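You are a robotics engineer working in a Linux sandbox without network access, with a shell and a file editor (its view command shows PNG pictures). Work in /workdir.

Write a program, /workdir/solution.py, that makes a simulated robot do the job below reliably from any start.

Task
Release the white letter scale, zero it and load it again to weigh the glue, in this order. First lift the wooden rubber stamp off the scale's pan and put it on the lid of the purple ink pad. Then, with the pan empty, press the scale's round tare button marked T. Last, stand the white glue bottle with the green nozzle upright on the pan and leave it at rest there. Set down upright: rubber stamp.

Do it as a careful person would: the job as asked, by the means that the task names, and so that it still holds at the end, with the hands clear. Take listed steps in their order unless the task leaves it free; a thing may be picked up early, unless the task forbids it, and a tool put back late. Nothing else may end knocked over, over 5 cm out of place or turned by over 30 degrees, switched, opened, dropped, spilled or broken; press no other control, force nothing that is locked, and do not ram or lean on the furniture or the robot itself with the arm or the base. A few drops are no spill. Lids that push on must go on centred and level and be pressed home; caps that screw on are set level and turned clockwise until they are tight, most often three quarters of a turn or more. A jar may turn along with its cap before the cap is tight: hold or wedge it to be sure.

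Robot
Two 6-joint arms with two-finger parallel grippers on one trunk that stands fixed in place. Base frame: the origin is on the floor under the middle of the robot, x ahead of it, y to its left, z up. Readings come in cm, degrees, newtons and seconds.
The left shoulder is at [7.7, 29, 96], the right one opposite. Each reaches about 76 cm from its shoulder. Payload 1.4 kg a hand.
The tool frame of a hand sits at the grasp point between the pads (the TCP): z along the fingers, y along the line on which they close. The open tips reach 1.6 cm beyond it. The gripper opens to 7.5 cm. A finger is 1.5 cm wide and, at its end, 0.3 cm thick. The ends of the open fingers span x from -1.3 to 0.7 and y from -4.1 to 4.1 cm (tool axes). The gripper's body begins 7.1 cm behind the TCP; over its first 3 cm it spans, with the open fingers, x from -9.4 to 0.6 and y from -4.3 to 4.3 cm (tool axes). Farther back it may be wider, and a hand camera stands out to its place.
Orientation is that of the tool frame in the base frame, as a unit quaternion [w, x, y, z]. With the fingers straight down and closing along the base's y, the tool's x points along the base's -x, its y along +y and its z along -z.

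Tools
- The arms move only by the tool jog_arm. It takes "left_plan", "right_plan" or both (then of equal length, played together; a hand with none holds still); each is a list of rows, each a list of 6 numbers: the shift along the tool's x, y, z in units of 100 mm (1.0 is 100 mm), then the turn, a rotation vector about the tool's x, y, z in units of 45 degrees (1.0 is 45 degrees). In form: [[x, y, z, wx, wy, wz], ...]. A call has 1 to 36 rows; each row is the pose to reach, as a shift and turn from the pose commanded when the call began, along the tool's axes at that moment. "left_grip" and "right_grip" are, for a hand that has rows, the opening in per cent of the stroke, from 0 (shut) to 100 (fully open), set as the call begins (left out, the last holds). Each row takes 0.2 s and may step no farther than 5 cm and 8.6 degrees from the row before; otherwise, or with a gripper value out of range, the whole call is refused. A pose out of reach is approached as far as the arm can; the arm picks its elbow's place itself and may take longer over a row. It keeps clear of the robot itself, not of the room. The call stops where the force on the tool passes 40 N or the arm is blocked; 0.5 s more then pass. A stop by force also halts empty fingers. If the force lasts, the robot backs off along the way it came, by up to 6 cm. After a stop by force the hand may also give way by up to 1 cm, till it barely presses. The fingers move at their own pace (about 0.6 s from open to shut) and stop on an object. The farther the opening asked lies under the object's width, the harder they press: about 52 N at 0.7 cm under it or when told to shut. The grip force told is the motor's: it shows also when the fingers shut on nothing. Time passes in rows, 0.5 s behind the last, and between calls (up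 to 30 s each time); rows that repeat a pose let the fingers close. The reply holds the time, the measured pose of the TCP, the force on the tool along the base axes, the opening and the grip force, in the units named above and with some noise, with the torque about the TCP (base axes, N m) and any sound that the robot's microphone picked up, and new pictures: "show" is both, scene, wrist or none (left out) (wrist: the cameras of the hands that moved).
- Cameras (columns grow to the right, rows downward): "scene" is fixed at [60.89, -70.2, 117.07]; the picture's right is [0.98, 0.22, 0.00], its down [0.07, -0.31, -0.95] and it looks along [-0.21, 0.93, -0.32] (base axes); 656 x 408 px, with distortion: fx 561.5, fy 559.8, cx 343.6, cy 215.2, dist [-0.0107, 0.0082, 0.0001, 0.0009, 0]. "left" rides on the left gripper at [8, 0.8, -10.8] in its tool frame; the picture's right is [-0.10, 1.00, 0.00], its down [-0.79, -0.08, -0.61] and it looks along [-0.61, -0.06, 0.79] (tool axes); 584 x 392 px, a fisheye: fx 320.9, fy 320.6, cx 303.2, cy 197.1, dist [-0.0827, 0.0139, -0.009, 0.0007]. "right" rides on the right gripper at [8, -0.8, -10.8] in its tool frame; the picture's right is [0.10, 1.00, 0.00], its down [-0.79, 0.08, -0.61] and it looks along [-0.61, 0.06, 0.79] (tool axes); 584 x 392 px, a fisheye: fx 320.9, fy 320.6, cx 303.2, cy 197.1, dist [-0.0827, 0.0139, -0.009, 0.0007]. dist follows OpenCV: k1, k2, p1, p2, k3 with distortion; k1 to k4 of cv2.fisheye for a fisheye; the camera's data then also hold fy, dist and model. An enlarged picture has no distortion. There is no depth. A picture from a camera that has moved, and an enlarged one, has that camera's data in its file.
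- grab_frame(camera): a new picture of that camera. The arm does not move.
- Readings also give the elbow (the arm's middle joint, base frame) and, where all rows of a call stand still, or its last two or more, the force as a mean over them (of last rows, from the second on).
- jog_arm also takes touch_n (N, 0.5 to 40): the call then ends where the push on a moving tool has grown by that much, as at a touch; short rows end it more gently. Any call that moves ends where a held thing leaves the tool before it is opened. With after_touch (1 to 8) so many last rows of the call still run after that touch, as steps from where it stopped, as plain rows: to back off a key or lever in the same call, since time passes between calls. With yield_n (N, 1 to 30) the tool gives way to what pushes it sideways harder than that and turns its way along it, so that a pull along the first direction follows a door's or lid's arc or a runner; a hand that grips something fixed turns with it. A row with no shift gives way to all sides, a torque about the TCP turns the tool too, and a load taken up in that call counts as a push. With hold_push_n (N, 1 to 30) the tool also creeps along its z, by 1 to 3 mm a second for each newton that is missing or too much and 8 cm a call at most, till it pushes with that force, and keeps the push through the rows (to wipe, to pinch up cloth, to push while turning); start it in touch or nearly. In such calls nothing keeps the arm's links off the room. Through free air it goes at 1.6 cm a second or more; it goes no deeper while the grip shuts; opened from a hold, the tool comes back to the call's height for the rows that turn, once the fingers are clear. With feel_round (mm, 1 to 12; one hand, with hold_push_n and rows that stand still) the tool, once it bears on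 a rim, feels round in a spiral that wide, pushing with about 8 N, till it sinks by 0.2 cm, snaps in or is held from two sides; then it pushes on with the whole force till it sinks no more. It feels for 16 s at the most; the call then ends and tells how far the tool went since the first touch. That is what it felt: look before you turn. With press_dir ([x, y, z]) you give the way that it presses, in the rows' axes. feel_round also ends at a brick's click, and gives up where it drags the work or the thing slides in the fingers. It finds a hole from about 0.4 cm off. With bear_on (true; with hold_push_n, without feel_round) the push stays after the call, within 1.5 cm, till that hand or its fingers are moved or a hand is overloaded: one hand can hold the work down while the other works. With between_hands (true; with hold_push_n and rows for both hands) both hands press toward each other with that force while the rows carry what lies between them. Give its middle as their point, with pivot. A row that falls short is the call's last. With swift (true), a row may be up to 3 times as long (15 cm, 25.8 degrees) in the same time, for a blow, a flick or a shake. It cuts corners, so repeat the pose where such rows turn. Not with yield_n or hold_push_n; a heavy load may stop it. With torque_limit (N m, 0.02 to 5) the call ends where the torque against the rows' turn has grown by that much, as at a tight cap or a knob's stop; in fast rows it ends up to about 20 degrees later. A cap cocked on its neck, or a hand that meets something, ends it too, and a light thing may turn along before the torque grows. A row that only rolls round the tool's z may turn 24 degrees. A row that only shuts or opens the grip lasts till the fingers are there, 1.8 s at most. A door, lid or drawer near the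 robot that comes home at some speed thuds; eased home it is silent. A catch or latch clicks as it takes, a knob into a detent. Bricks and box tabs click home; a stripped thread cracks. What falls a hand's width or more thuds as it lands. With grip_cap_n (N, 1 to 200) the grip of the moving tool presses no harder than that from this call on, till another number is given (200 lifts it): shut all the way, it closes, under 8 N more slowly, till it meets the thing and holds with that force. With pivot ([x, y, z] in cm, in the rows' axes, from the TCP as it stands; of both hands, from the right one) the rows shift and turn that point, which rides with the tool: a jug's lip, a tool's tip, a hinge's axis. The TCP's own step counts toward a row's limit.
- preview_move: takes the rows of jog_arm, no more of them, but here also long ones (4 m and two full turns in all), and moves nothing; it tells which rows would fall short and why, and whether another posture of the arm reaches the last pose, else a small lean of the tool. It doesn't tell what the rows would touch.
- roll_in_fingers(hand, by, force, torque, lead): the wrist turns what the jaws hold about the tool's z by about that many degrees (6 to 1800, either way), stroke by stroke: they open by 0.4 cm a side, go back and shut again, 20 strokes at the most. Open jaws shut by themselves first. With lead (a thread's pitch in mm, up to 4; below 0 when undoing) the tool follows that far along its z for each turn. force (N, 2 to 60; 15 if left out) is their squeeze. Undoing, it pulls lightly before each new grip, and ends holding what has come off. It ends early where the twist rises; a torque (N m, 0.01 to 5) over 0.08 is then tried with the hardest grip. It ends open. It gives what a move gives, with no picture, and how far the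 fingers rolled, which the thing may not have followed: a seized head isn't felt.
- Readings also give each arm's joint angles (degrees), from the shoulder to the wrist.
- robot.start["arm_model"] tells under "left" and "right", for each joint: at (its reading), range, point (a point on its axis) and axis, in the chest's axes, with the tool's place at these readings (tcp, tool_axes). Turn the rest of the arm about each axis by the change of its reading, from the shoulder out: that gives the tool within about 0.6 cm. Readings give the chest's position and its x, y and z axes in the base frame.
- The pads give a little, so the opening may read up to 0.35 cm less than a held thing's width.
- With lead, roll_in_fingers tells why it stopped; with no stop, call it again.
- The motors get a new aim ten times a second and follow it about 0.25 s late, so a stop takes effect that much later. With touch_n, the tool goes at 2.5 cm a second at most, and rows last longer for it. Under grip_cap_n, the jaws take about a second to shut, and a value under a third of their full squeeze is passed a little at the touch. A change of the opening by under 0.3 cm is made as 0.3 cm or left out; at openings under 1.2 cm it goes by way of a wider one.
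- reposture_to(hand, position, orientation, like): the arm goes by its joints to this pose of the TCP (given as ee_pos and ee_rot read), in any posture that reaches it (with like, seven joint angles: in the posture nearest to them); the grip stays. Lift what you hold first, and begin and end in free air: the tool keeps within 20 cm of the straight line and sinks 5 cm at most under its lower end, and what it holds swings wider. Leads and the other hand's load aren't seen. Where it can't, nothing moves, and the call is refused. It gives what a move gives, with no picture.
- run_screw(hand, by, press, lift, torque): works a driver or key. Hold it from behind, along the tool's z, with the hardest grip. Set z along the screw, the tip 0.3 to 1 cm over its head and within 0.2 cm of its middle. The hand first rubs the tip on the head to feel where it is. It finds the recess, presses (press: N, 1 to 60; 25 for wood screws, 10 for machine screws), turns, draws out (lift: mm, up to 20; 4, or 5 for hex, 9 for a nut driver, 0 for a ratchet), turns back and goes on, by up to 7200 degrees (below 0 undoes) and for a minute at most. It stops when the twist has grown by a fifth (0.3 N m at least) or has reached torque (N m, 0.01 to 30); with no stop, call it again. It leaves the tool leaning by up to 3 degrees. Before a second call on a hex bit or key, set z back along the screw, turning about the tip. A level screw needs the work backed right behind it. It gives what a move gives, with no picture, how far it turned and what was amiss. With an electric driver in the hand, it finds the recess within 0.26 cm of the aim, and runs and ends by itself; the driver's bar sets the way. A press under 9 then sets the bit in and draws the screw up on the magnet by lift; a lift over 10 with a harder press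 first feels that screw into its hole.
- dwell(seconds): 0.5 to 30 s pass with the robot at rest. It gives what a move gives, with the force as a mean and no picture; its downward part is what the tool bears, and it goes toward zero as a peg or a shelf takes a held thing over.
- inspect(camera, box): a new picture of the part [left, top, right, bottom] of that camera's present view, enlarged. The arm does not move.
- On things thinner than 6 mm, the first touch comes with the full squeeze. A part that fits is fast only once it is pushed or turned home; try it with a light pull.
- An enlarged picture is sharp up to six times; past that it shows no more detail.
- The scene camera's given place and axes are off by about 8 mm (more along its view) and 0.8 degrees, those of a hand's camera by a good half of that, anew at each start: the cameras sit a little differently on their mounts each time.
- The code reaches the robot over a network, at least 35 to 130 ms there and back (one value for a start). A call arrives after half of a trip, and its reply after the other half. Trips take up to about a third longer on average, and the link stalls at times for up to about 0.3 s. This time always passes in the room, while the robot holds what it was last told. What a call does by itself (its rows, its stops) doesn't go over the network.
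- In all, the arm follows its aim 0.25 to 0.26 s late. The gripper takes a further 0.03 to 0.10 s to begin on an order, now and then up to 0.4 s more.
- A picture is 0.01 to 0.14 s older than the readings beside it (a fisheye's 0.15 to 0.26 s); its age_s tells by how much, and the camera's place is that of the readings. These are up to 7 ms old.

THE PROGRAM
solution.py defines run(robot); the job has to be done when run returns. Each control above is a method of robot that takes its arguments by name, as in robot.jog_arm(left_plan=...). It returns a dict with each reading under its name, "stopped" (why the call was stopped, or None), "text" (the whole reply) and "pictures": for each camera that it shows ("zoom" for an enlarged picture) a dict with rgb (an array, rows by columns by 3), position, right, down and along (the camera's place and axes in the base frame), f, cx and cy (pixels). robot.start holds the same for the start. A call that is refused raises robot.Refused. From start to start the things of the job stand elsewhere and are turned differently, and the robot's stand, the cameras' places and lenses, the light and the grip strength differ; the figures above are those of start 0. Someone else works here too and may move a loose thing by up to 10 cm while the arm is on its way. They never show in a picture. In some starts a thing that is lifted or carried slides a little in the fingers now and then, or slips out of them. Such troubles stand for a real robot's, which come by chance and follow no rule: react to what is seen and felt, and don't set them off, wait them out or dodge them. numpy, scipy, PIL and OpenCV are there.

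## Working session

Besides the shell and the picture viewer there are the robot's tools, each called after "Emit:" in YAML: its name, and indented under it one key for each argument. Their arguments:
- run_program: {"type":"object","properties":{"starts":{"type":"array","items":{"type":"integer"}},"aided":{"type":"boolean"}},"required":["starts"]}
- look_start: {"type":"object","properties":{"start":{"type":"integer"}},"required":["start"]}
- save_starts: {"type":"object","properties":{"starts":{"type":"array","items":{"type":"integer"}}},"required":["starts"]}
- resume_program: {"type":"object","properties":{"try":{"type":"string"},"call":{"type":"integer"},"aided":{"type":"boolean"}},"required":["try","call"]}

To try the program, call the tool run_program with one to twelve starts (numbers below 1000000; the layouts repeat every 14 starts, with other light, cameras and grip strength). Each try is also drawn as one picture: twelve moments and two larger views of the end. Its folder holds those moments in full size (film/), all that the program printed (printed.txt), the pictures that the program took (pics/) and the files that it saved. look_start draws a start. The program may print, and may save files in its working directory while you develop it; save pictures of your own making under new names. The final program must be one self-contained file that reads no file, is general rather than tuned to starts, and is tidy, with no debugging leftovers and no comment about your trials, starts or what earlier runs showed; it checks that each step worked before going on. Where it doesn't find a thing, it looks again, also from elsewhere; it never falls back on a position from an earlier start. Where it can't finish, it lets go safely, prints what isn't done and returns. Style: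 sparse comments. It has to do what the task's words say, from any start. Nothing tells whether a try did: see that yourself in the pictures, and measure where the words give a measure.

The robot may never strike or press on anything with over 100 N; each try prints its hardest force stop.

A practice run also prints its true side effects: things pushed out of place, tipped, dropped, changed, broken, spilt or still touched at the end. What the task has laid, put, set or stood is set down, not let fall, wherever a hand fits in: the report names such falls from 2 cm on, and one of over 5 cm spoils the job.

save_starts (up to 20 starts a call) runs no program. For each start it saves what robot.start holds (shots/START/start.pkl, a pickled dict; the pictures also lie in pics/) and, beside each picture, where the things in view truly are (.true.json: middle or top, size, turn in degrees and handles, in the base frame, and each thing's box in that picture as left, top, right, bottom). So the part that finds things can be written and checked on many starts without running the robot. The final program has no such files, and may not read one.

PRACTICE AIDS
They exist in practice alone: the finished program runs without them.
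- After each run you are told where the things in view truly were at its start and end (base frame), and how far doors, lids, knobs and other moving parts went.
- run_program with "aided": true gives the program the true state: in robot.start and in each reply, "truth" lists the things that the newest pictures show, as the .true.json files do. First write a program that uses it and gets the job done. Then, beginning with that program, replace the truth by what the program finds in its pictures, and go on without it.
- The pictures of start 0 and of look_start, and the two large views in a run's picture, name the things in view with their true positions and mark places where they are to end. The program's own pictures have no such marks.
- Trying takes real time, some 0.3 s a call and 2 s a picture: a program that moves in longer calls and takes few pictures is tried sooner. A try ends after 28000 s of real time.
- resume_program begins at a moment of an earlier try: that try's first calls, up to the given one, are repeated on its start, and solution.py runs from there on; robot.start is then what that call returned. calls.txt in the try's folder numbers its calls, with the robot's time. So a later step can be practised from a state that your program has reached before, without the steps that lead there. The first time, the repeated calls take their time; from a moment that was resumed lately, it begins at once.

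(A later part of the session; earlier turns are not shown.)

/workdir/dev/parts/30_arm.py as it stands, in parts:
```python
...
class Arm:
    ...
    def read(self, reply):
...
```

```bash
cd /workdir; sed -n 420,800p solution.py
```

```text
    """Take the scale's top as the picture's white."""
    uv = view.pixels(scale.at(grid(np.arange(-7, 7.1, 1), np.arange(-6, 9.1, 1), [PAN_Z])))
    uv = uv[view.sample(blocked(view, scale, others), uv, 1.0) == 0]
    if len(uv) < 20:
        return False
    colours = view.sample(view.rgb, uv).astype(float)
    order = np.argsort(colours.sum(1))
    view.white = np.maximum(np.median(colours[order[len(order) // 3:]], axis=0), 20)
    view.maps = {k: m for k, m in view.maps.items() if k == 'hidden'}
    return True


ZONE = (np.arange(26, 86, .6), np.arange(-45, 48, .6))
TOPS = np.arange(68, 90, 1.0)
# Boxes to keep off: half length and width, bottom, top, margin.
BULK = {'scale': [([8.5, 11], 0, PAN_Z, .5)], 'pad': [([5.5, 3.8], 0, LID_Z, .5)], 'stamp': [([2.6, 1.2], 0, 2.8, .7)],
        'bottle': [([3.85, 2.2], 0, 14, 1.2), ([1.4, 1.4], 14, 19.6, 1.2)]}


def peaks(rows, count, apart):
    """The best of rows (score, x, y, ...), no two nearer than apart."""
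    out = []
    for row in sorted(rows, key=lambda r: -r[0]):
        if len(out) < count and all(np.hypot(row[1] - o[1], row[2] - o[2]) > apart for o in out):
            out.append(row)
    return out


def guess_scales(view, tops):
    """Bright rectangles of the scale's shape in a view from above, the likeliest first."""
    z, cell, n = np.median(tops), .5, 240
    middle = np.array([ZONE[0].mean(), ZONE[1].mean(), z])
    steps = (np.arange(n) - (n - 1) / 2) * cell
    uv = view.pixels(middle + np.dstack(np.meshgrid(steps, steps, [0])).reshape(n, n, 3))
    top = np.log(view.sample(colour_map(view, 'light'), uv) + .04)
    top[view.sample(hidden(view).astype(np.float32), uv, 1.0) > 0] = np.nan
    rows = []
    for yaw in np.arange(0, 180, 3.0):
        M = cv2.getRotationMatrix2D(((n - 1) / 2,) * 2, yaw, 1)
        image = cv2.warpAffine(top, M, (n, n), borderValue=np.nan)
        sides = []
        for axis, kernel in ((1, (1, 36)), (0, (26, 1))):
            rise = np.roll(image, -1, axis) - np.roll(image, 1, axis)
            sides.append([cv2.blur(np.nan_to_num(ramp(s * rise, .15, .9), nan=.25), kernel) for s in (1, -1)])
        for height in tops:
            k = (view.c[2] - z) / max(view.c[2] - height, 1)
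            if not .6 < k < 1.6:
                continue
            a, b = round(8.5 * k / cell), round(11 * k / cell)
            score = (np.roll(sides[0][0], a, 1) + np.roll(sides[0][1], -a, 1)
                     + np.roll(sides[1][0], b, 0) + np.roll(sides[1][1], -b, 0))
            i, j = np.unravel_index(np.argmax(score), score.shape)
            p = middle + turn(yaw * DEG) @ [steps[j], steps[i], 0]
            rows.append((score[i, j], *p[:2], yaw * DEG, view.c + (p - view.c) / k))
    return [Thing('scale', p - PAN_Z * UP, turn(yaw + flip))
            for score, _, _, yaw, p in peaks(rows, 4, 1.5) if score > 1.5 for flip in (0, np.pi)]


def guess_errors(view, scale, others):
    """Camera errors, drawn from what is likely, that put the scale's rim on edges."""
    draws = np.random.default_rng(0).standard_normal((4000, 6)) * 1.3
    errors = view.error + draws @ np.linalg.cholesky(view.cov + 1e-9 * np.eye(6)).T
    rim = scale.local(view.outline(scale.at(SHAPES['scale'][0][0]), 50)[0])
    X = scale.at(np.array([rim * [.88, .9, 1], rim * [1.12, 1.1, 1]])) - view.pivot
    turns = Rotation.from_rotvec(errors[:, :3]).as_matrix()
    uv = view.pixels((X[:, None] - errors[:, None, 3:]) @ turns + view.pivot, view.stated)
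    light = np.log(view.sample(colour_map(view, 'light'), uv) + .04)
    unseen = view.sample(blocked(view, scale, others), uv, 1.0).max(0) > 0
    score = np.where(unseen, .5, ramp(light[0] - light[1], .15, .9)).mean(1) - .002 * (draws ** 2).sum(1)
    return errors[np.argsort(-score)[:3]]


def guess(view, name, spots, others):
    """Poses in which name's outline best parts its colours from the surroundings, the likeliest first."""
    keys = {'stamp': [('wood', [[0, 0, 1.5]], .5)],
            'pad': [('purple', lathe((6.2, LID_Z), (8.4, LID_Z))[::2], .2)],
            'bottle': [('green', [[0, 0, 17.0], [0, 0, 18.0]], .45), ('light', [[0, 0, 15], [0, 0, 13]], .22)]}
    for colour, offsets, least in keys[name]:
        values = view.sample(colour_map(view, colour), view.pixels(spots[:, None] + np.array(offsets)))
        spots = spots[values.mean(1) > least]
    mask = blocked(view, Thing(name, view.c, np.eye(3)), others)
    tiles, rows = (spots[:, :2] // 8) @ [1, 100], []
    for tile in np.unique(tiles):
        group = spots[tiles == tile]
        centre = group.mean(0)
        for yaw in np.arange(0, 180, 20 if name == 'bottle' else 10) * DEG:
            thing = Thing(name, centre, turn(yaw))
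            score = 0
            for P, colour, n in SHAPES[name]:
                X, _, normals = view.outline(thing.at(P), n // 2)
                uv = view.pixels(X + (group - centre)[:, None])
                d = np.maximum(1.5, .4 * view.picture['f'] / np.linalg.norm(X - view.c, axis=1))[:, None] * normals
                inside, outside = (view.sample(colour_map(view, colour), uv + s * d) for s in (-1, 1))
                drop = np.clip((inside - outside) * step_down(colour, inside, outside) / (2.5 * STEP[colour]), -.3, 1)
                score = score + np.where(view.sample(mask, uv, 1.0) > 0, .2, drop).mean(1)
            k = np.argmax(score)
            rows.append((score[k] / len(SHAPES[name]), *group[k], thing.R))
    return [Thing(name, row[1:4], row[4]) for row in peaks(rows, 3, 2) if row[0] > .25]


def rubber_turn(view, stamp):
    """The turn about the stamp's length that brings its red rubber to where the picture shows it."""
    red, scores = colour_map(view, 'red'), []
    turns = [rotm([k * np.pi / 2, 0, 0]) for k in range(4)]
    for T in turns:
        trial = Thing('stamp', stamp.at(WOOD - T @ WOOD), stamp.R @ T)
        region = view.cover([trial.at(RUBBER)], 1) & ~hidden(view)
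        if trial.local(view.c)[2] > .4:
            region &= ~view.cover([trial.points()])
        scores.append((red[region] - .25).sum() * (np.linalg.norm(trial.p - view.c) / view.picture['f']) ** 2)
    return turns[np.argmax([max(scores[0], 0) + .08, *scores[1:]])]


def filling(view, thing):
    """Share of the thing's first part that has its colour, where it is in sight."""
    P, colour, _ = SHAPES[thing.name][0]
    inside = view.cover([thing.at(P)]) & (blocked(view, thing, ()) == 0)
    return colour_map(view, colour)[inside].mean() if inside.any() else 0.0


class World:
    """What is known of the four things, in a frame tied to the scale."""
    ENOUGH = {'scale': (.68, .14, .4), 'stamp': (.62, .5, .6), 'pad': (.62, .3, .3), 'bottle': (.62, .32, .55)}

    def __init__(self):
        self.things, self.white, self.table = {}, {}, None

    def __getitem__(self, name):
        return self.things[name]

    def support(self, spots, but=None):
        z = np.full(len(spots), self.table)
        for name, half, height in (('pad', [5.5, 3.6], LID_Z), ('scale', [8.5, 11], PAN_Z)):
            if name in self.things and name != but:
                z[(np.abs(self[name].local(spots)[:, :2]) < half).all(1)] = self.table + height
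        return z

    def spots(self, view, name):
        """Places where name could stand; none for the stamp where the scale or the pad would hide its foot."""
        spots = grid(*ZONE, [0.0])
        spots[:, 2] = self.support(spots, but=name)
        if name == 'stamp':
            sight = view.c - spots
            for rise in (.8, 1.5):
                over = spots + sight * (rise / np.maximum(sight[:, 2:], 1))
                keep = self.support(over) < over[:, 2]
                spots, sight = spots[keep], sight[keep]
        return spots

    def fits(self, view, thing, share=1.0):
        agree, seen, filled = np.array(self.ENOUGH[thing.name]) * share
        return thing.agree > agree and thing.seen > seen and filling(view, thing) > filled

    def attempt(self, view, things, **options):
        """Fit copies of view and things; returns the view, then the things."""
        view, things = copy.copy(view), [(thing.copy(), spread) for thing, spread in things]
        fit(view, things, self.things.values(), **options)
        return (view, *[thing for thing, _ in things])

    def find_scale(self, view):
        """Search the whole picture for the scale; returns the fitted view and scale, or None."""
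        known = self.things.get('scale')
        found = []
        for scale in guess_scales(view, [self.table + PAN_Z] if known else TOPS):
            trial = copy.copy(view)
            if (not known or scale.R[:, 0] @ known.R[:, 0] > .5) and take_white(trial, scale):
                spread = ON_TOP if known else ON_TOP + [0, 0, 0, 0, 0, 5]
                for reaches in ((16, 12, 8, 5, 3, 2), (8, 5, 3, 3, 2)):
                    result = self.attempt(trial, [(scale, spread)], reaches=reaches)
                    if self.fits(*result) and result[1].seen > .5 and (known or result[1].parts[1:].sum() > .7):
                        found.append(result)
        return max(found, key=lambda r: r[1].agree * r[1].seen, default=None)

    def refind_scale(self, view, steep):
        """As find_scale, but a small step in a hand's picture is put down to that hand, if it is looking down."""
        known, found = self.things.get('scale'), self.find_scale(view)
        if not (found and known and view.arm):
            return found
        fitted, scale = found
        if flat(scale.p - known.p) + 20 * abs(wrap(scale.yaw - known.yaw)) > 5.5:
            return found
        if not steep:
            return None
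        fitted.correct(np.r_[rotv(known.R @ scale.R.T @ rotm(fitted.error[:3])),
                             known.at(scale.local(view.pivot + fitted.error[3:])) - view.pivot])
        return self.attempt(fitted, [(known, FIXED)], reaches=(3, 2), prior=(fitted.error, view.cov))

    def register(self, view, camera):
        """The view with its camera placed by the scale; view.placed_well tells whether that worked."""
        view.white, view.placed_well = self.white.get(camera, view.white), False
        known, found, in_sight, steep = self.things.get('scale'), [], True, False
        if known:
            take_white(view, known, self.things.values())
            for error in [view.error, *guess_errors(view, known, self.things.values())]:
                trial = copy.copy(view)
                trial.correct(error)
                found.append(self.attempt(trial, [(known, FIXED)], prior=(view.error, view.cov)))
            in_sight, steep = found[0][1].seen > .4, view.c[2] - known.p[2] > flat(view.c - known.p)
            found = [r for r in found if self.fits(*r, 1.15 if r[1].seen < .3 else 1) and r[0].surprise < 5]
        if in_sight and not any(scale.agree > .82 or not steep for _, scale in found):
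            found.append(self.refind_scale(view, steep))
        best = max(filter(None, found), default=None,
                   key=lambda r: r[1].agree ** 2 * r[1].seen ** .5 - .004 * r[0].surprise ** 2)
        if not best:
            view.white, view.maps = self.white.get(camera, view.white), {}
            return view
        if not known or flat(best[1].p - known.p) > 1e-3:
            self.things['scale'] = best[1]
            self.table = self.table if known else best[1].p[2]
            best[1].p[2] = self.table
            best = self.attempt(best[0], [(best[1], FIXED)], reaches=(3, 2), prior=(view.error, view.cov))
        view = best[0]
        take_white(view, self['scale'], self.things.values())
        self.white[camera], view.placed_well = view.white, True
        return view

    def find(self, view, name):
        """Follow name from where it was, else search for it; returns the view fitted along with it, or None."""
        known, results = self.things.get(name), []
        if known:
            results.append(self.attempt(view, [(known, UNMOVED)]))
        if not any(self.fits(*r) and r[1].agree > .8 for r in results):
            results += [self.attempt(view, [(thing, ON_TOP)], reaches=(8, 5, 3, 3))
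                        for thing in guess(view, name, self.spots(view, name), self.things.values())]

        def doubt(thing):
            if known:
                return np.interp(flat(thing.p - known.p), [1, 4, 13, 18], [.75, 1, 1.1, 1.35])
            return 1.4 if name == 'stamp' and flat(thing.p - self['scale'].p) > 15 else 1.0

        results = [r for r in results if self.fits(*r, doubt(r[1])) and r[0].surprise < 4]
        if not results:
            return None
        view, thing = max(results, key=lambda r: r[1].agree * (r[1].seen / doubt(r[1])) ** .5)
        if name == 'stamp' and view.arm:
            T = rubber_turn(view, thing)
            if T[2, 2] < 1:
                turned = Thing(name, thing.at(WOOD - T @ WOOD), thing.R @ T)
                turned.p[2] += thing.bulk()[:, 2].min() - turned.bulk()[:, 2].min()
                view, thing = self.attempt(view, [(turned, ON_TOP)])
        if known and known.upright and thing.upright and flat(thing.p - known.p) < 3:
            distrust = 1 - ramp(thing.agree, .45, .75) if view.arm else 1
            thing.p = thing.p + distrust * (known.p - thing.p)
            thing.R = turn(distrust * wrap(known.yaw - thing.yaw, np.pi)) @ thing.R
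        self.things[name] = thing
        return view

    def follow(self, view, thing):
        """A held thing fitted anew, also where it has slid down; None if the view doesn't show it."""
        if thing.name == 'bottle':  # between the fingers the nozzle is in deep shade
            view.maps['green'] = np.maximum(colour_map(view, 'green'), ramp(colour_map(view, 'dim'), .7, .9))
        results, camera = [], (view.error, 1e-8 * np.eye(6))
        for slide in (0, -.4, *np.arange(.4, 3, .4)):
            start = Thing(thing.name, thing.p - slide * UP, thing.R)
            fitted, seen = self.attempt(view, [(start, HELD)], reaches=(9, 6, 4, 3), prior=camera)
            if self.fits(fitted, seen, .5) and seen.agree > .7:
                results.append(seen)
                if seen.agree > .93:
                    break
        return max(results, key=lambda t: t.parts[0] - .06 * abs(t.p[2] - thing.p[2]), default=None)

    def gap(self, points, but=()):
        """How much room points have to spare from the table and the things."""
        room = points[:, 2].min() - self.table - .5
        for name, thing in self.things.items():
            for half, lo, hi, margin in BULK[name] * (name not in but):
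                local = thing.local(points)
                d = np.c_[np.abs(local[:, :2]) - half, np.abs(local[:, 2] - (lo + hi) / 2) - (hi - lo) / 2]
                room = min(room, (np.linalg.norm(np.maximum(d, 0), axis=1) + np.minimum(d.max(1), 0)).min() - margin)
        return room

class Kinematics:
    USED = [0, 1, 3, 4, 5, 6]

    def __init__(self, start, hand):
        model = start['arm_model'][hand]
        axes, origin = np.array(start['chest axes']).T, np.array(start['chest position'])
        self.q0 = np.radians(model['at'])[self.USED]
        self.limits = np.radians(model['range'])[self.USED]
        self.points = np.array(model['point'])[self.USED] @ axes.T + origin
        self.axes = np.array([unit(axes @ model['axis'][i]) for i in self.USED])
        self.p0 = axes @ model['tcp'] + origin
        self.R0 = proper(axes @ np.array(model['tool_axes']).T)

    def forward(self, q):
        """Tool place, tool axes and the Jacobian (turn, then shift)."""
        R, t, points, axes = np.eye(3), np.zeros(3), [], []
        for point, axis, a in zip(self.points, self.axes, q - self.q0):
            points.append(R @ point + t)
            axes.append(R @ axis)
            R = R @ rotm(axis * a)
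            t = points[-1] - R @ point
        p, axes = R @ self.p0 + t, np.array(axes)
        return p, R @ self.R0, np.vstack([axes.T, np.cross(axes, p - np.array(points)).T])

    def inverse(self, p, R, q=None):
        q = self.q0 if q is None else q
        weight = np.array([20, 20, 20, 1, 1, 1])
        for _ in range(30):
            p1, R1, J = self.forward(q)
            e, J = weight * np.r_[rotv(R @ R1.T), p - p1], weight[:, None] * J
            if np.linalg.norm(e) < .05:
                return q
            d = J.T @ np.linalg.solve(J @ J.T + np.eye(6), e)
            q = np.clip(q + d * min(1, .5 / np.abs(d).max()), *self.limits.T)
        return None

    def margin(self, q):
        """Angle left to the nearest joint limit or to a stretched elbow."""
        if q is None:
            return -1.0
        return min((q - self.limits[:, 0]).min(), (self.limits[:, 1] - q).min(), q[2] - 22 * DEG)


APEX = np.array([.65, 0, 1.7])


def find_apexes(view, wedge):
    """(Contrast, column, row) of what could be the dark fingertip expected as wedge (apex, a point on each edge)."""
    light = colour_map(view, 'light')
    light = np.minimum(light / max(np.percentile(light, 90), .1), .7)
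    uv = view.pixels(wedge)
    size = int(.55 * view.picture['f'] / np.linalg.norm(wedge[0] - view.c))
    v, u = np.indices((2 * size + 1,) * 2) - size
    angle = np.abs(wrap(np.arctan2(v, u) - heading(unit(uv[1] - uv[0]) + unit(uv[2] - uv[0]))))
    r = np.hypot(u, v) / size
    inside, outside = (angle < 20 * DEG) & (r < 1), (angle > 40 * DEG) & (r > .2) & (r < .7)
    score = cv2.filter2D(light, -1, outside / outside.sum() - inside / inside.sum())
    v, u = np.nonzero((score > .25) & (score == cv2.dilate(score, np.ones((size, size), np.uint8))))
    near = np.hypot(u - uv[0, 0], v - uv[0, 1]) < 4 * size
    return peaks(np.c_[score[v, u], u, v][near], 4, size / 2)


class Arm:
    """Moves in true poses: a Kalman filter on joint offsets and a shift corrects the readings."""

    def __init__(self, robot, hand):
        self.robot, self.hand, self.kin = robot, hand, Kinematics(robot.start, hand)
        self.state = np.zeros(9)
        self.cov = np.diag(np.r_[np.array([1, 1.2, 1.5, 2.5, 2.5, 3]) * DEG, 1.8, 1.8, 1.5] ** 2)
        self.q = self.kin.q0
        self.read(robot.start)
        self.aim = self.read_p, self.read_R
        c, R = camera_pose(robot.start['pictures'][hand])
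        self.mount_p, self.mount_R = self.read_R.T @ (c - self.read_p), self.read_R.T @ R
        self.mount_shift, self.sightings = np.zeros(3), []
        self.calibrated = self.surveyed = self.parked = False
        self.held = None

    def read(self, reply):
        self.reply = reply
        w, x, y, z = reply[self.hand + '_ee_rot']
        self.read_p = np.array(reply[self.hand + '_ee_pos'], float)
        self.read_R = Rotation.from_quat([x, y, z, w]).as_matrix()
        self.width = reply[self.hand + '_grip_width']
        self.force = np.array(reply[self.hand + '_ft_force'], float)
        self.squeeze = reply[self.hand + '_finger_force']
        q = np.radians(reply[self.hand + '_joint angles'])[Kinematics.USED]
        self.loosen(np.abs(q - self.q).max())
        self.q = q
        return reply

    def loosen(self, amount):
        self.cov = self.cov + np.diag(np.r_[np.array([.8, .4, .4, .8, .8, .8]) * DEG, .4, .4, .3] ** 2) * amount

    def model(self, q):
        return np.hstack([self.kin.forward(q)[2], np.eye(6)[:, 3:]])

    def pose(self):
        e = self.model(self.q) @ self.state
        return self.read_p + e[3:], rotm(e[:3]) @ self.read_R

    def reading_for(self, p, R):
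        """The reading at which the hand truly has this pose, and the joint angles there."""
        q, found = self.q, None
        for _ in range(2):
            e = self.model(q) @ self.state
            goal = p - e[3:], rotm(-e[:3]) @ R
            found = self.kin.inverse(*goal, q)
            q = q if found is None else found
        return goal, found
```

```bash
cd /workdir; sed -n 800,1075p solution.py
```

```text
        return goal, found

    def margin(self, p, R):
        return self.kin.margin(self.reading_for(p, R)[1])

    def view(self, picture):
        c, R = camera_pose(picture)
        axes = R @ self.mount_R.T
        H = self.model(self.q)
        view = View(picture, c + axes @ self.mount_shift, R, c - axes @ self.mount_p,
                    H @ self.state, H @ self.cov @ H.T)
        view.arm, view.tool_axes, view.width = self, axes, self.width
        return view

    def look(self):
        """A picture taken at rest, since pictures trail the readings."""
        self.loosen(.1)
        time.sleep(.25)
        for _ in range(3):
            view = self.view(self.robot.grab_frame(camera=self.hand)['pictures'][self.hand])
            if np.linalg.norm(view.pivot - self.read_p) < .25:
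                break
            self.read(self.robot.dwell(seconds=.5))
        return view

    def zoom(self, view, X, half):
        """An enlarged picture round the point X, which view shows."""
        size = np.array(view.rgb.shape[1::-1])
        corner = np.clip(view.pixels(X) - half, 0, size - 2 * half).astype(int)
        box = [*corner.tolist(), *(corner + 2 * half).tolist()]
        return self.view(self.robot.inspect(camera=self.hand, box=box)['pictures']['zoom'])

    def sight_mount(self, view):
        """How far the camera sits off its stated place, by the two fingertips in view; None if they don't show."""
        p, R = view.hand()
        tips = APEX + np.outer([-1, 1], [0, self.width / 2 + .15, 0])
        wedges = [tip + [[0, 0, 0], [-.8, 0, -.8], [0, np.sign(tip[1]) * .3, -1.1]] for tip in tips]
        best = 0, None
        for pair in itertools.product(*[find_apexes(view, p + wedge @ R.T) for wedge in wedges]):
            across = [np.eye(3) - np.outer(d, d) for d in view.rays(np.array(pair)[:, 1:]) @ R]
            c = np.linalg.lstsq(sum(across), sum(A @ tip for A, tip in zip(across, tips)), rcond=None)[0]
            miss, off = np.linalg.norm(across[0] @ (c - tips[0])), np.linalg.norm(c - self.mount_p)
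            if miss < .12 and off < 2.8:
                best = max(best, (pair[0][0] + pair[1][0] - miss - .03 * off, c - self.mount_p), key=lambda b: b[0])
        return best[1]

    def calibrate(self, view):
        """Take the camera's place on its mount as found once two pictures agree on it."""
        p, R = view.hand()
        shift = self.sight_mount(self.zoom(view, p + R @ APEX, int(13 * self.width + 55)))
        if shift is None:
            return
        self.sightings.append(shift)
        alike = [other for other in self.sightings if np.linalg.norm(other - shift) < .4]
        if len(alike) > 1:
            self.state[6:] -= R @ (np.mean(alike, axis=0) - self.mount_shift)
            self.mount_shift, self.sightings, self.calibrated = np.mean(alike, axis=0), [], True

    def learn(self, view):
        H = self.model(self.q)
        before = H @ self.cov @ H.T
        gain = self.cov @ H.T @ np.linalg.inv(before)
        self.state = self.state + gain @ (view.error - H @ self.state)
        self.cov = self.cov - gain @ (before - view.cov) @ gain.T

    def command(self, aims, step=3.0, hold=0, **options):
        """Run through aims (in readings) in even rows; returns why it stopped, if it did."""
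        poses, (p, R) = [], self.aim
        self.parked = False
        for p1, R1 in aims:
            w = rotv(R1 @ R.T)
            n = int(max(1, np.ceil(np.linalg.norm(p1 - p) / step),
                        np.ceil(np.linalg.norm(w) / (min(7, 3 * step) * DEG))))
            poses += [(p + (p1 - p) * k / n, rotm(w * k / n) @ R) for k in range(1, n + 1)]
            p, R = p1, R1
        poses += poses[-1:] * hold
        for k in range(0, len(poses), 36):
            p, R = self.aim
            rows = [np.r_[R.T @ (p1 - p) / 10, rotv(R.T @ R1) / (45 * DEG)].tolist() for p1, R1 in poses[k:k + 36]]
            stopped = self.read(self.robot.jog_arm(**{self.hand + '_plan': rows}, **options))['stopped']
            self.aim = poses[k:k + 36][-1]
            if stopped:
                self.aim = self.read_p, self.read_R
                return stopped
        return None

    def move(self, *poses, **options):
        return self.command([self.reading_for(*pose)[0] for pose in poses], **options)

    def nudge(self, p, R, gain=1.0, **options):
        """Shift the aim by what is missing to this pose, which carries the friction's lag along."""
        p1, R1 = self.reading_for(p, R)[0]
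        shift, w = gain * (p1 - self.read_p), gain * rotv(R1 @ self.read_R.T)
        return self.command([(self.aim[0] + shift, rotm(w) @ self.aim[1])], **options)

    def settle(self, p, R, within=.15, tries=5):
        """Creep to this pose; returns the distance that is left."""
        for _ in range(tries):
            p1, R1 = self.pose()
            if np.linalg.norm(p - p1) < within and np.linalg.norm(rotv(R @ R1.T)) < 8 * within * DEG:
                break
            if self.nudge(p, R, gain=.8, step=1.0):
                raise Trouble('the hand has met something')
        return np.linalg.norm(p - self.pose()[0])

    def lag(self):
        """How far the aim lies above the hand."""
        return self.aim[0][2] - self.read_p[2]

    def sink(self, depth, pose=None, **options):
        """Lower the aim by depth while steering toward the vertical through pose; returns how far the hand sank."""
        p, R = self.pose()
        goal = between((p, R), pose, .5) if pose else (p, R)
        self.nudge(np.r_[goal[0][:2], p[2] - depth], goal[1], step=.5, **options)
        return p[2] - self.pose()[0][2]

    def grip(self, width, hold=3, **options):
        options[self.hand + '_grip'] = float(np.clip(width / 7.5 * 100, 0, 100))
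        return self.command([self.aim], hold=hold, **options)


@functools.lru_cache(None)
def hand_points(width):
    out = []
    for P in gripper_solids(width):
        out += [(P[:, None] * (1 - t) + P * t).reshape(-1, 3) for t in (0, .17, .33, .5)]
    out = np.vstack(out)
    return out[np.unique((out / 1.2).round(), axis=0, return_index=True)[1]]


def radial(arm, p):
    return heading(p - arm.kin.points[0])


def in_hand(thing, pose):
    return Thing(thing.name, (thing.p - pose[0]) @ pose[1], pose[1].T @ thing.R)


def in_room(held, pose):
    return Thing(held.name, pose[0] + pose[1] @ held.p, pose[1] @ held.R)


def room(world, pose, width, held=None, but=()):
    points = pose[0] + hand_points(round(width * 2) / 2) @ pose[1].T
    if not held:
        return world.gap(points, but)
    return min(world.gap(points, (*but, held.name)), world.gap(in_room(held, pose).bulk(), (*but, held.name)))


def setting(held, R, spot):
    """The hand's pose, turned by R, that rests the held thing on spot."""
    P = held.bulk() @ R.T
    return spot - np.r_[(P.min(0) + P.max(0))[:2] / 2, P[:, 2].min()], R


class Grasp:
    """A way to take the stamp or the bottle, which follows the thing when it is seen anew."""

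    def __init__(self, arm, thing, azimuth, tilt, width, cost):
        self.arm, self.thing, self.azimuth, self.tilt = arm, thing.copy(), azimuth, tilt
        self.width, self.cost = width, cost

    def resembles(self, other):
        return (self.arm is other.arm and self.thing.name == other.thing.name and flat(self.thing.p - other.thing.p) < 2
                and abs(wrap(self.azimuth - other.azimuth)) < 14 * DEG and abs(self.tilt - other.tilt) < 9 * DEG)

    def pose(self, thing):
        if thing.name == 'bottle':
            return thing.at(CAP_Z * UP), tool(self.azimuth, self.tilt)
        R = tool(self.azimuth + wrap(thing.yaw - self.thing.yaw, np.pi), self.tilt)
        return thing.at(WOOD) + .1 * UP - R @ [-.2, 0, .8], R


def grasps(arm, thing):
    out = radial(arm, thing.p)
    if thing.name == 'bottle':
        for off in (0, -15, 15, -30, 30):
            for tilt in (72, 80, 88, 62):
                yield Grasp(arm, thing, out + off * DEG, tilt * DEG, 2.85, abs(off) / 60 + abs(tilt - 74) / 30)
        return
    for quarter in range(4):
        for skew in (0, -10, 10):
            azimuth = thing.yaw + (90 * quarter + skew) * DEG
            off = wrap(azimuth - out) / DEG
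            if abs(off) < 65:
                for tilt in (38, 30, 22, 45, 50, 55):
                    cost = abs(skew) / 20 + abs(tilt - 38) / 60 + (off / 95) ** 2 + .15 * (quarter % 2)
                    yield Grasp(arm, thing, azimuth, tilt * DEG, (2.4, 5.2)[quarter % 2], cost)


def ease(arm, world, pose, width, held=None, but=()):
    """From 0 to 2 where the hand has reach and room for this pose and for backing off from it, else below 0."""
    spare = min(room(world, pose, width, None, but), 1)
    if held:
        spare = min(spare, world.gap(in_room(held, pose).bulk() + UP, but))
    if spare < -.3:
        return -9
    margin = arm.margin(*pose)
    if margin > 0:
        margin = min(margin, arm.margin(*backed(pose, 6)) + 4 * DEG)
    return min(margin / (14 * DEG), 1.2) + min(spare, .3) * 2 if margin > 0 else -9


def best_setting(arm, world, held, R, spot):
    """Ease and hand axes (R turned about the vertical) of the easiest way to set the held thing on spot."""
    options = []
    for angle in wrap(radial(arm, spot) + np.pi / 2 - heading(R[:, 1])) + np.array([0, -15, 15, -30, 30]) * DEG:
        pose = setting(held, turn(angle) @ R, spot)
        options.append((ease(arm, world, pose, 7.5, held, [held.name]) - .2 * abs(angle), pose[1]))
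    return max(options, key=lambda o: o[0])


def best_grasp(arms, world, name, spot, failed):
    thing, options = world[name], []
    for arm in arms:
        for grasp in grasps(arm, thing):
            grasp.cost += .3 * sum(grasp.resembles(other) for other in failed)
            options.append((ease(arm, world, grasp.pose(thing), 7.5, but=[name]) - grasp.cost, grasp))
    best = -2, None
    for score, grasp in sorted(options, key=lambda o: -o[0]):
        if score <= best[0]:
            break
        pose = grasp.pose(thing)
        score = min(score, best_setting(grasp.arm, world, in_hand(thing, pose), pose[1], spot)[0] - grasp.cost)
        best = max(best, (score, grasp), key=lambda o: o[0])
    return best[1]


def route(arm, world, goal):
    """Poses that lead to goal with room to spare, as straight as can be."""
    start = arm.pose()
    middle = between(start, goal, .5)
    if arm.held:
        shifts = [d * level(heading(goal[0] - start[0]) + np.pi / 2) for d in (3, -3, 6, -6, 10, -10, 14, -14)]
    else:
        shifts = [up * UP - back * level(radial(arm, middle[0])) for back, up in ((0, 5), (6, 5), (12, 8), (18, 12))]
    routes = [[goal]]
    for shift in shifts:
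        routes += [[(middle[0] + shift, middle[1]), goal],
                   [(start[0] + shift, start[1]), (goal[0] + shift, goal[1]), goal]]
    enough = min(.7, *[room(world, pose, arm.width, arm.held) - .1 for pose in (start, goal)])
    rated = []
    for poses in routes:
        samples = [between(a, b, t) for a, b in zip([start] + poses, poses) for t in np.arange(.1, 1, .1)]
        spare = min(room(world, pose, arm.width, arm.held) for pose in samples)
        spare -= 2 * any(arm.margin(*pose) < 0 for pose in poses[:-1])
        if spare >= enough:
            return poses
        rated.append((spare, poses))
    return max(rated, key=lambda r: r[0])[1]


STRIDE = {'stamp': 4.5, 'bottle': 2.5}
PLACE = {'stamp': ('pad', LID_Z * UP, [5.7, 3.8]), 'bottle': ('scale', PAN, [7.3, 7])}


class Job:
    def __init__(self, robot):
        self.robot, self.world = robot, World()
        self.arms = [Arm(robot, hand) for hand in ('left', 'right')]
        self.scene = self.view = None
        self.seen, self.failed, self.missed, self.setbacks = [], [], [], 0

    def spot(self, view, names):
        self.seen = []
        for name in names if 'scale' in self.world.things else ():
            fitted = self.world.find(view, name)
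            if fitted:
                view = fitted
                self.seen.append(name)
        return view

    def watch(self, *names):
        """Look through the scene camera; tells whether it shows all of names."""
        error, cov = self.scene or (np.zeros(6), np.diag([.6 * DEG] * 3 + [2 if self.world.things else .6] * 3) ** 2)
        view = scene_view(self.robot.grab_frame(camera='scene')['pictures']['scene'], error, cov)
```

```bash
cd /workdir; cat dev/build.sh; tail -c 120 dev/parts/24_find.py | cat -A | tail -3; head -3 dev/parts/30_arm.py | cat -A
python - <<'E'
import ast,re,collections
src=open('solution.py').read()
t=ast.parse(src)
names=[n.name for n in ast.walk(t) if isinstance(n,(ast.FunctionDef,ast.ClassDef))]
names+=[x.id for n in t.body if isinstance(n,ast.Assign) for tt in n.targets for x in ast.walk(tt) if isinstance(x,ast.Name)]
for n in set(names):
    if len(re.findall(r'\b'+n+r'\b',src))<2: print('unused',n)
attrs=collections.Counter((n.attr,type(n.ctx).__name__) for n in ast.walk(t) if isinstance(n,ast.Attribute))
for (a,c),k in attrs.items():
    if c=='Store' and (a,'Load') not in attrs: print('attr never read',a)
L=src.split('\n')
for i,l in enumerate(L):
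    if re.match('(def |class |@)',l) and not L[i-1].startswith('@') and not (L[i-1]=='' and L[i-2]==''): print('blank',i+1,l)
E
```

```text
cd /workdir/dev
if [ "$1" = final ]; then cat parts/*.py | grep -v '#D$' > ../solution.py; else cat parts/*.py hook.py > ../solution.py; fi
python -m py_compile ../solution.py && wc -l ../solution.py; rm -rf ../__pycache__
om = min(room, (np.linalg.norm(np.maximum(d, 0), axis=1) + np.minimum(d.max(1), 0)).min() - margin)$
        return room$
$
class Kinematics:$
    USED = [0, 1, 3, 4, 5, 6]$
unused __getitem__
unused run
blank 691 class Kinematics:
```

```bash
cd /workdir; printf '\n' | cat - dev/parts/30_arm.py > /tmp/a && mv /tmp/a dev/parts/30_arm.py; sh dev/build.sh final; sed -n 686,694p solution.py; md5sum solution.py; cp solution.py dev/final_candidate.py
```

```text
1396 ../solution.py
                local = thing.local(points)
                d = np.c_[np.abs(local[:, :2]) - half, np.abs(local[:, 2] - (lo + hi) / 2) - (hi - lo) / 2]
                room = min(room, (np.linalg.norm(np.maximum(d, 0), axis=1) + np.minimum(d.max(1), 0)).min() - margin)
        return room


class Kinematics:
    USED = [0, 1, 3, 4, 5, 6]

7e0a968b3c1190d646ce2d7d96a8745a  solution.py
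```

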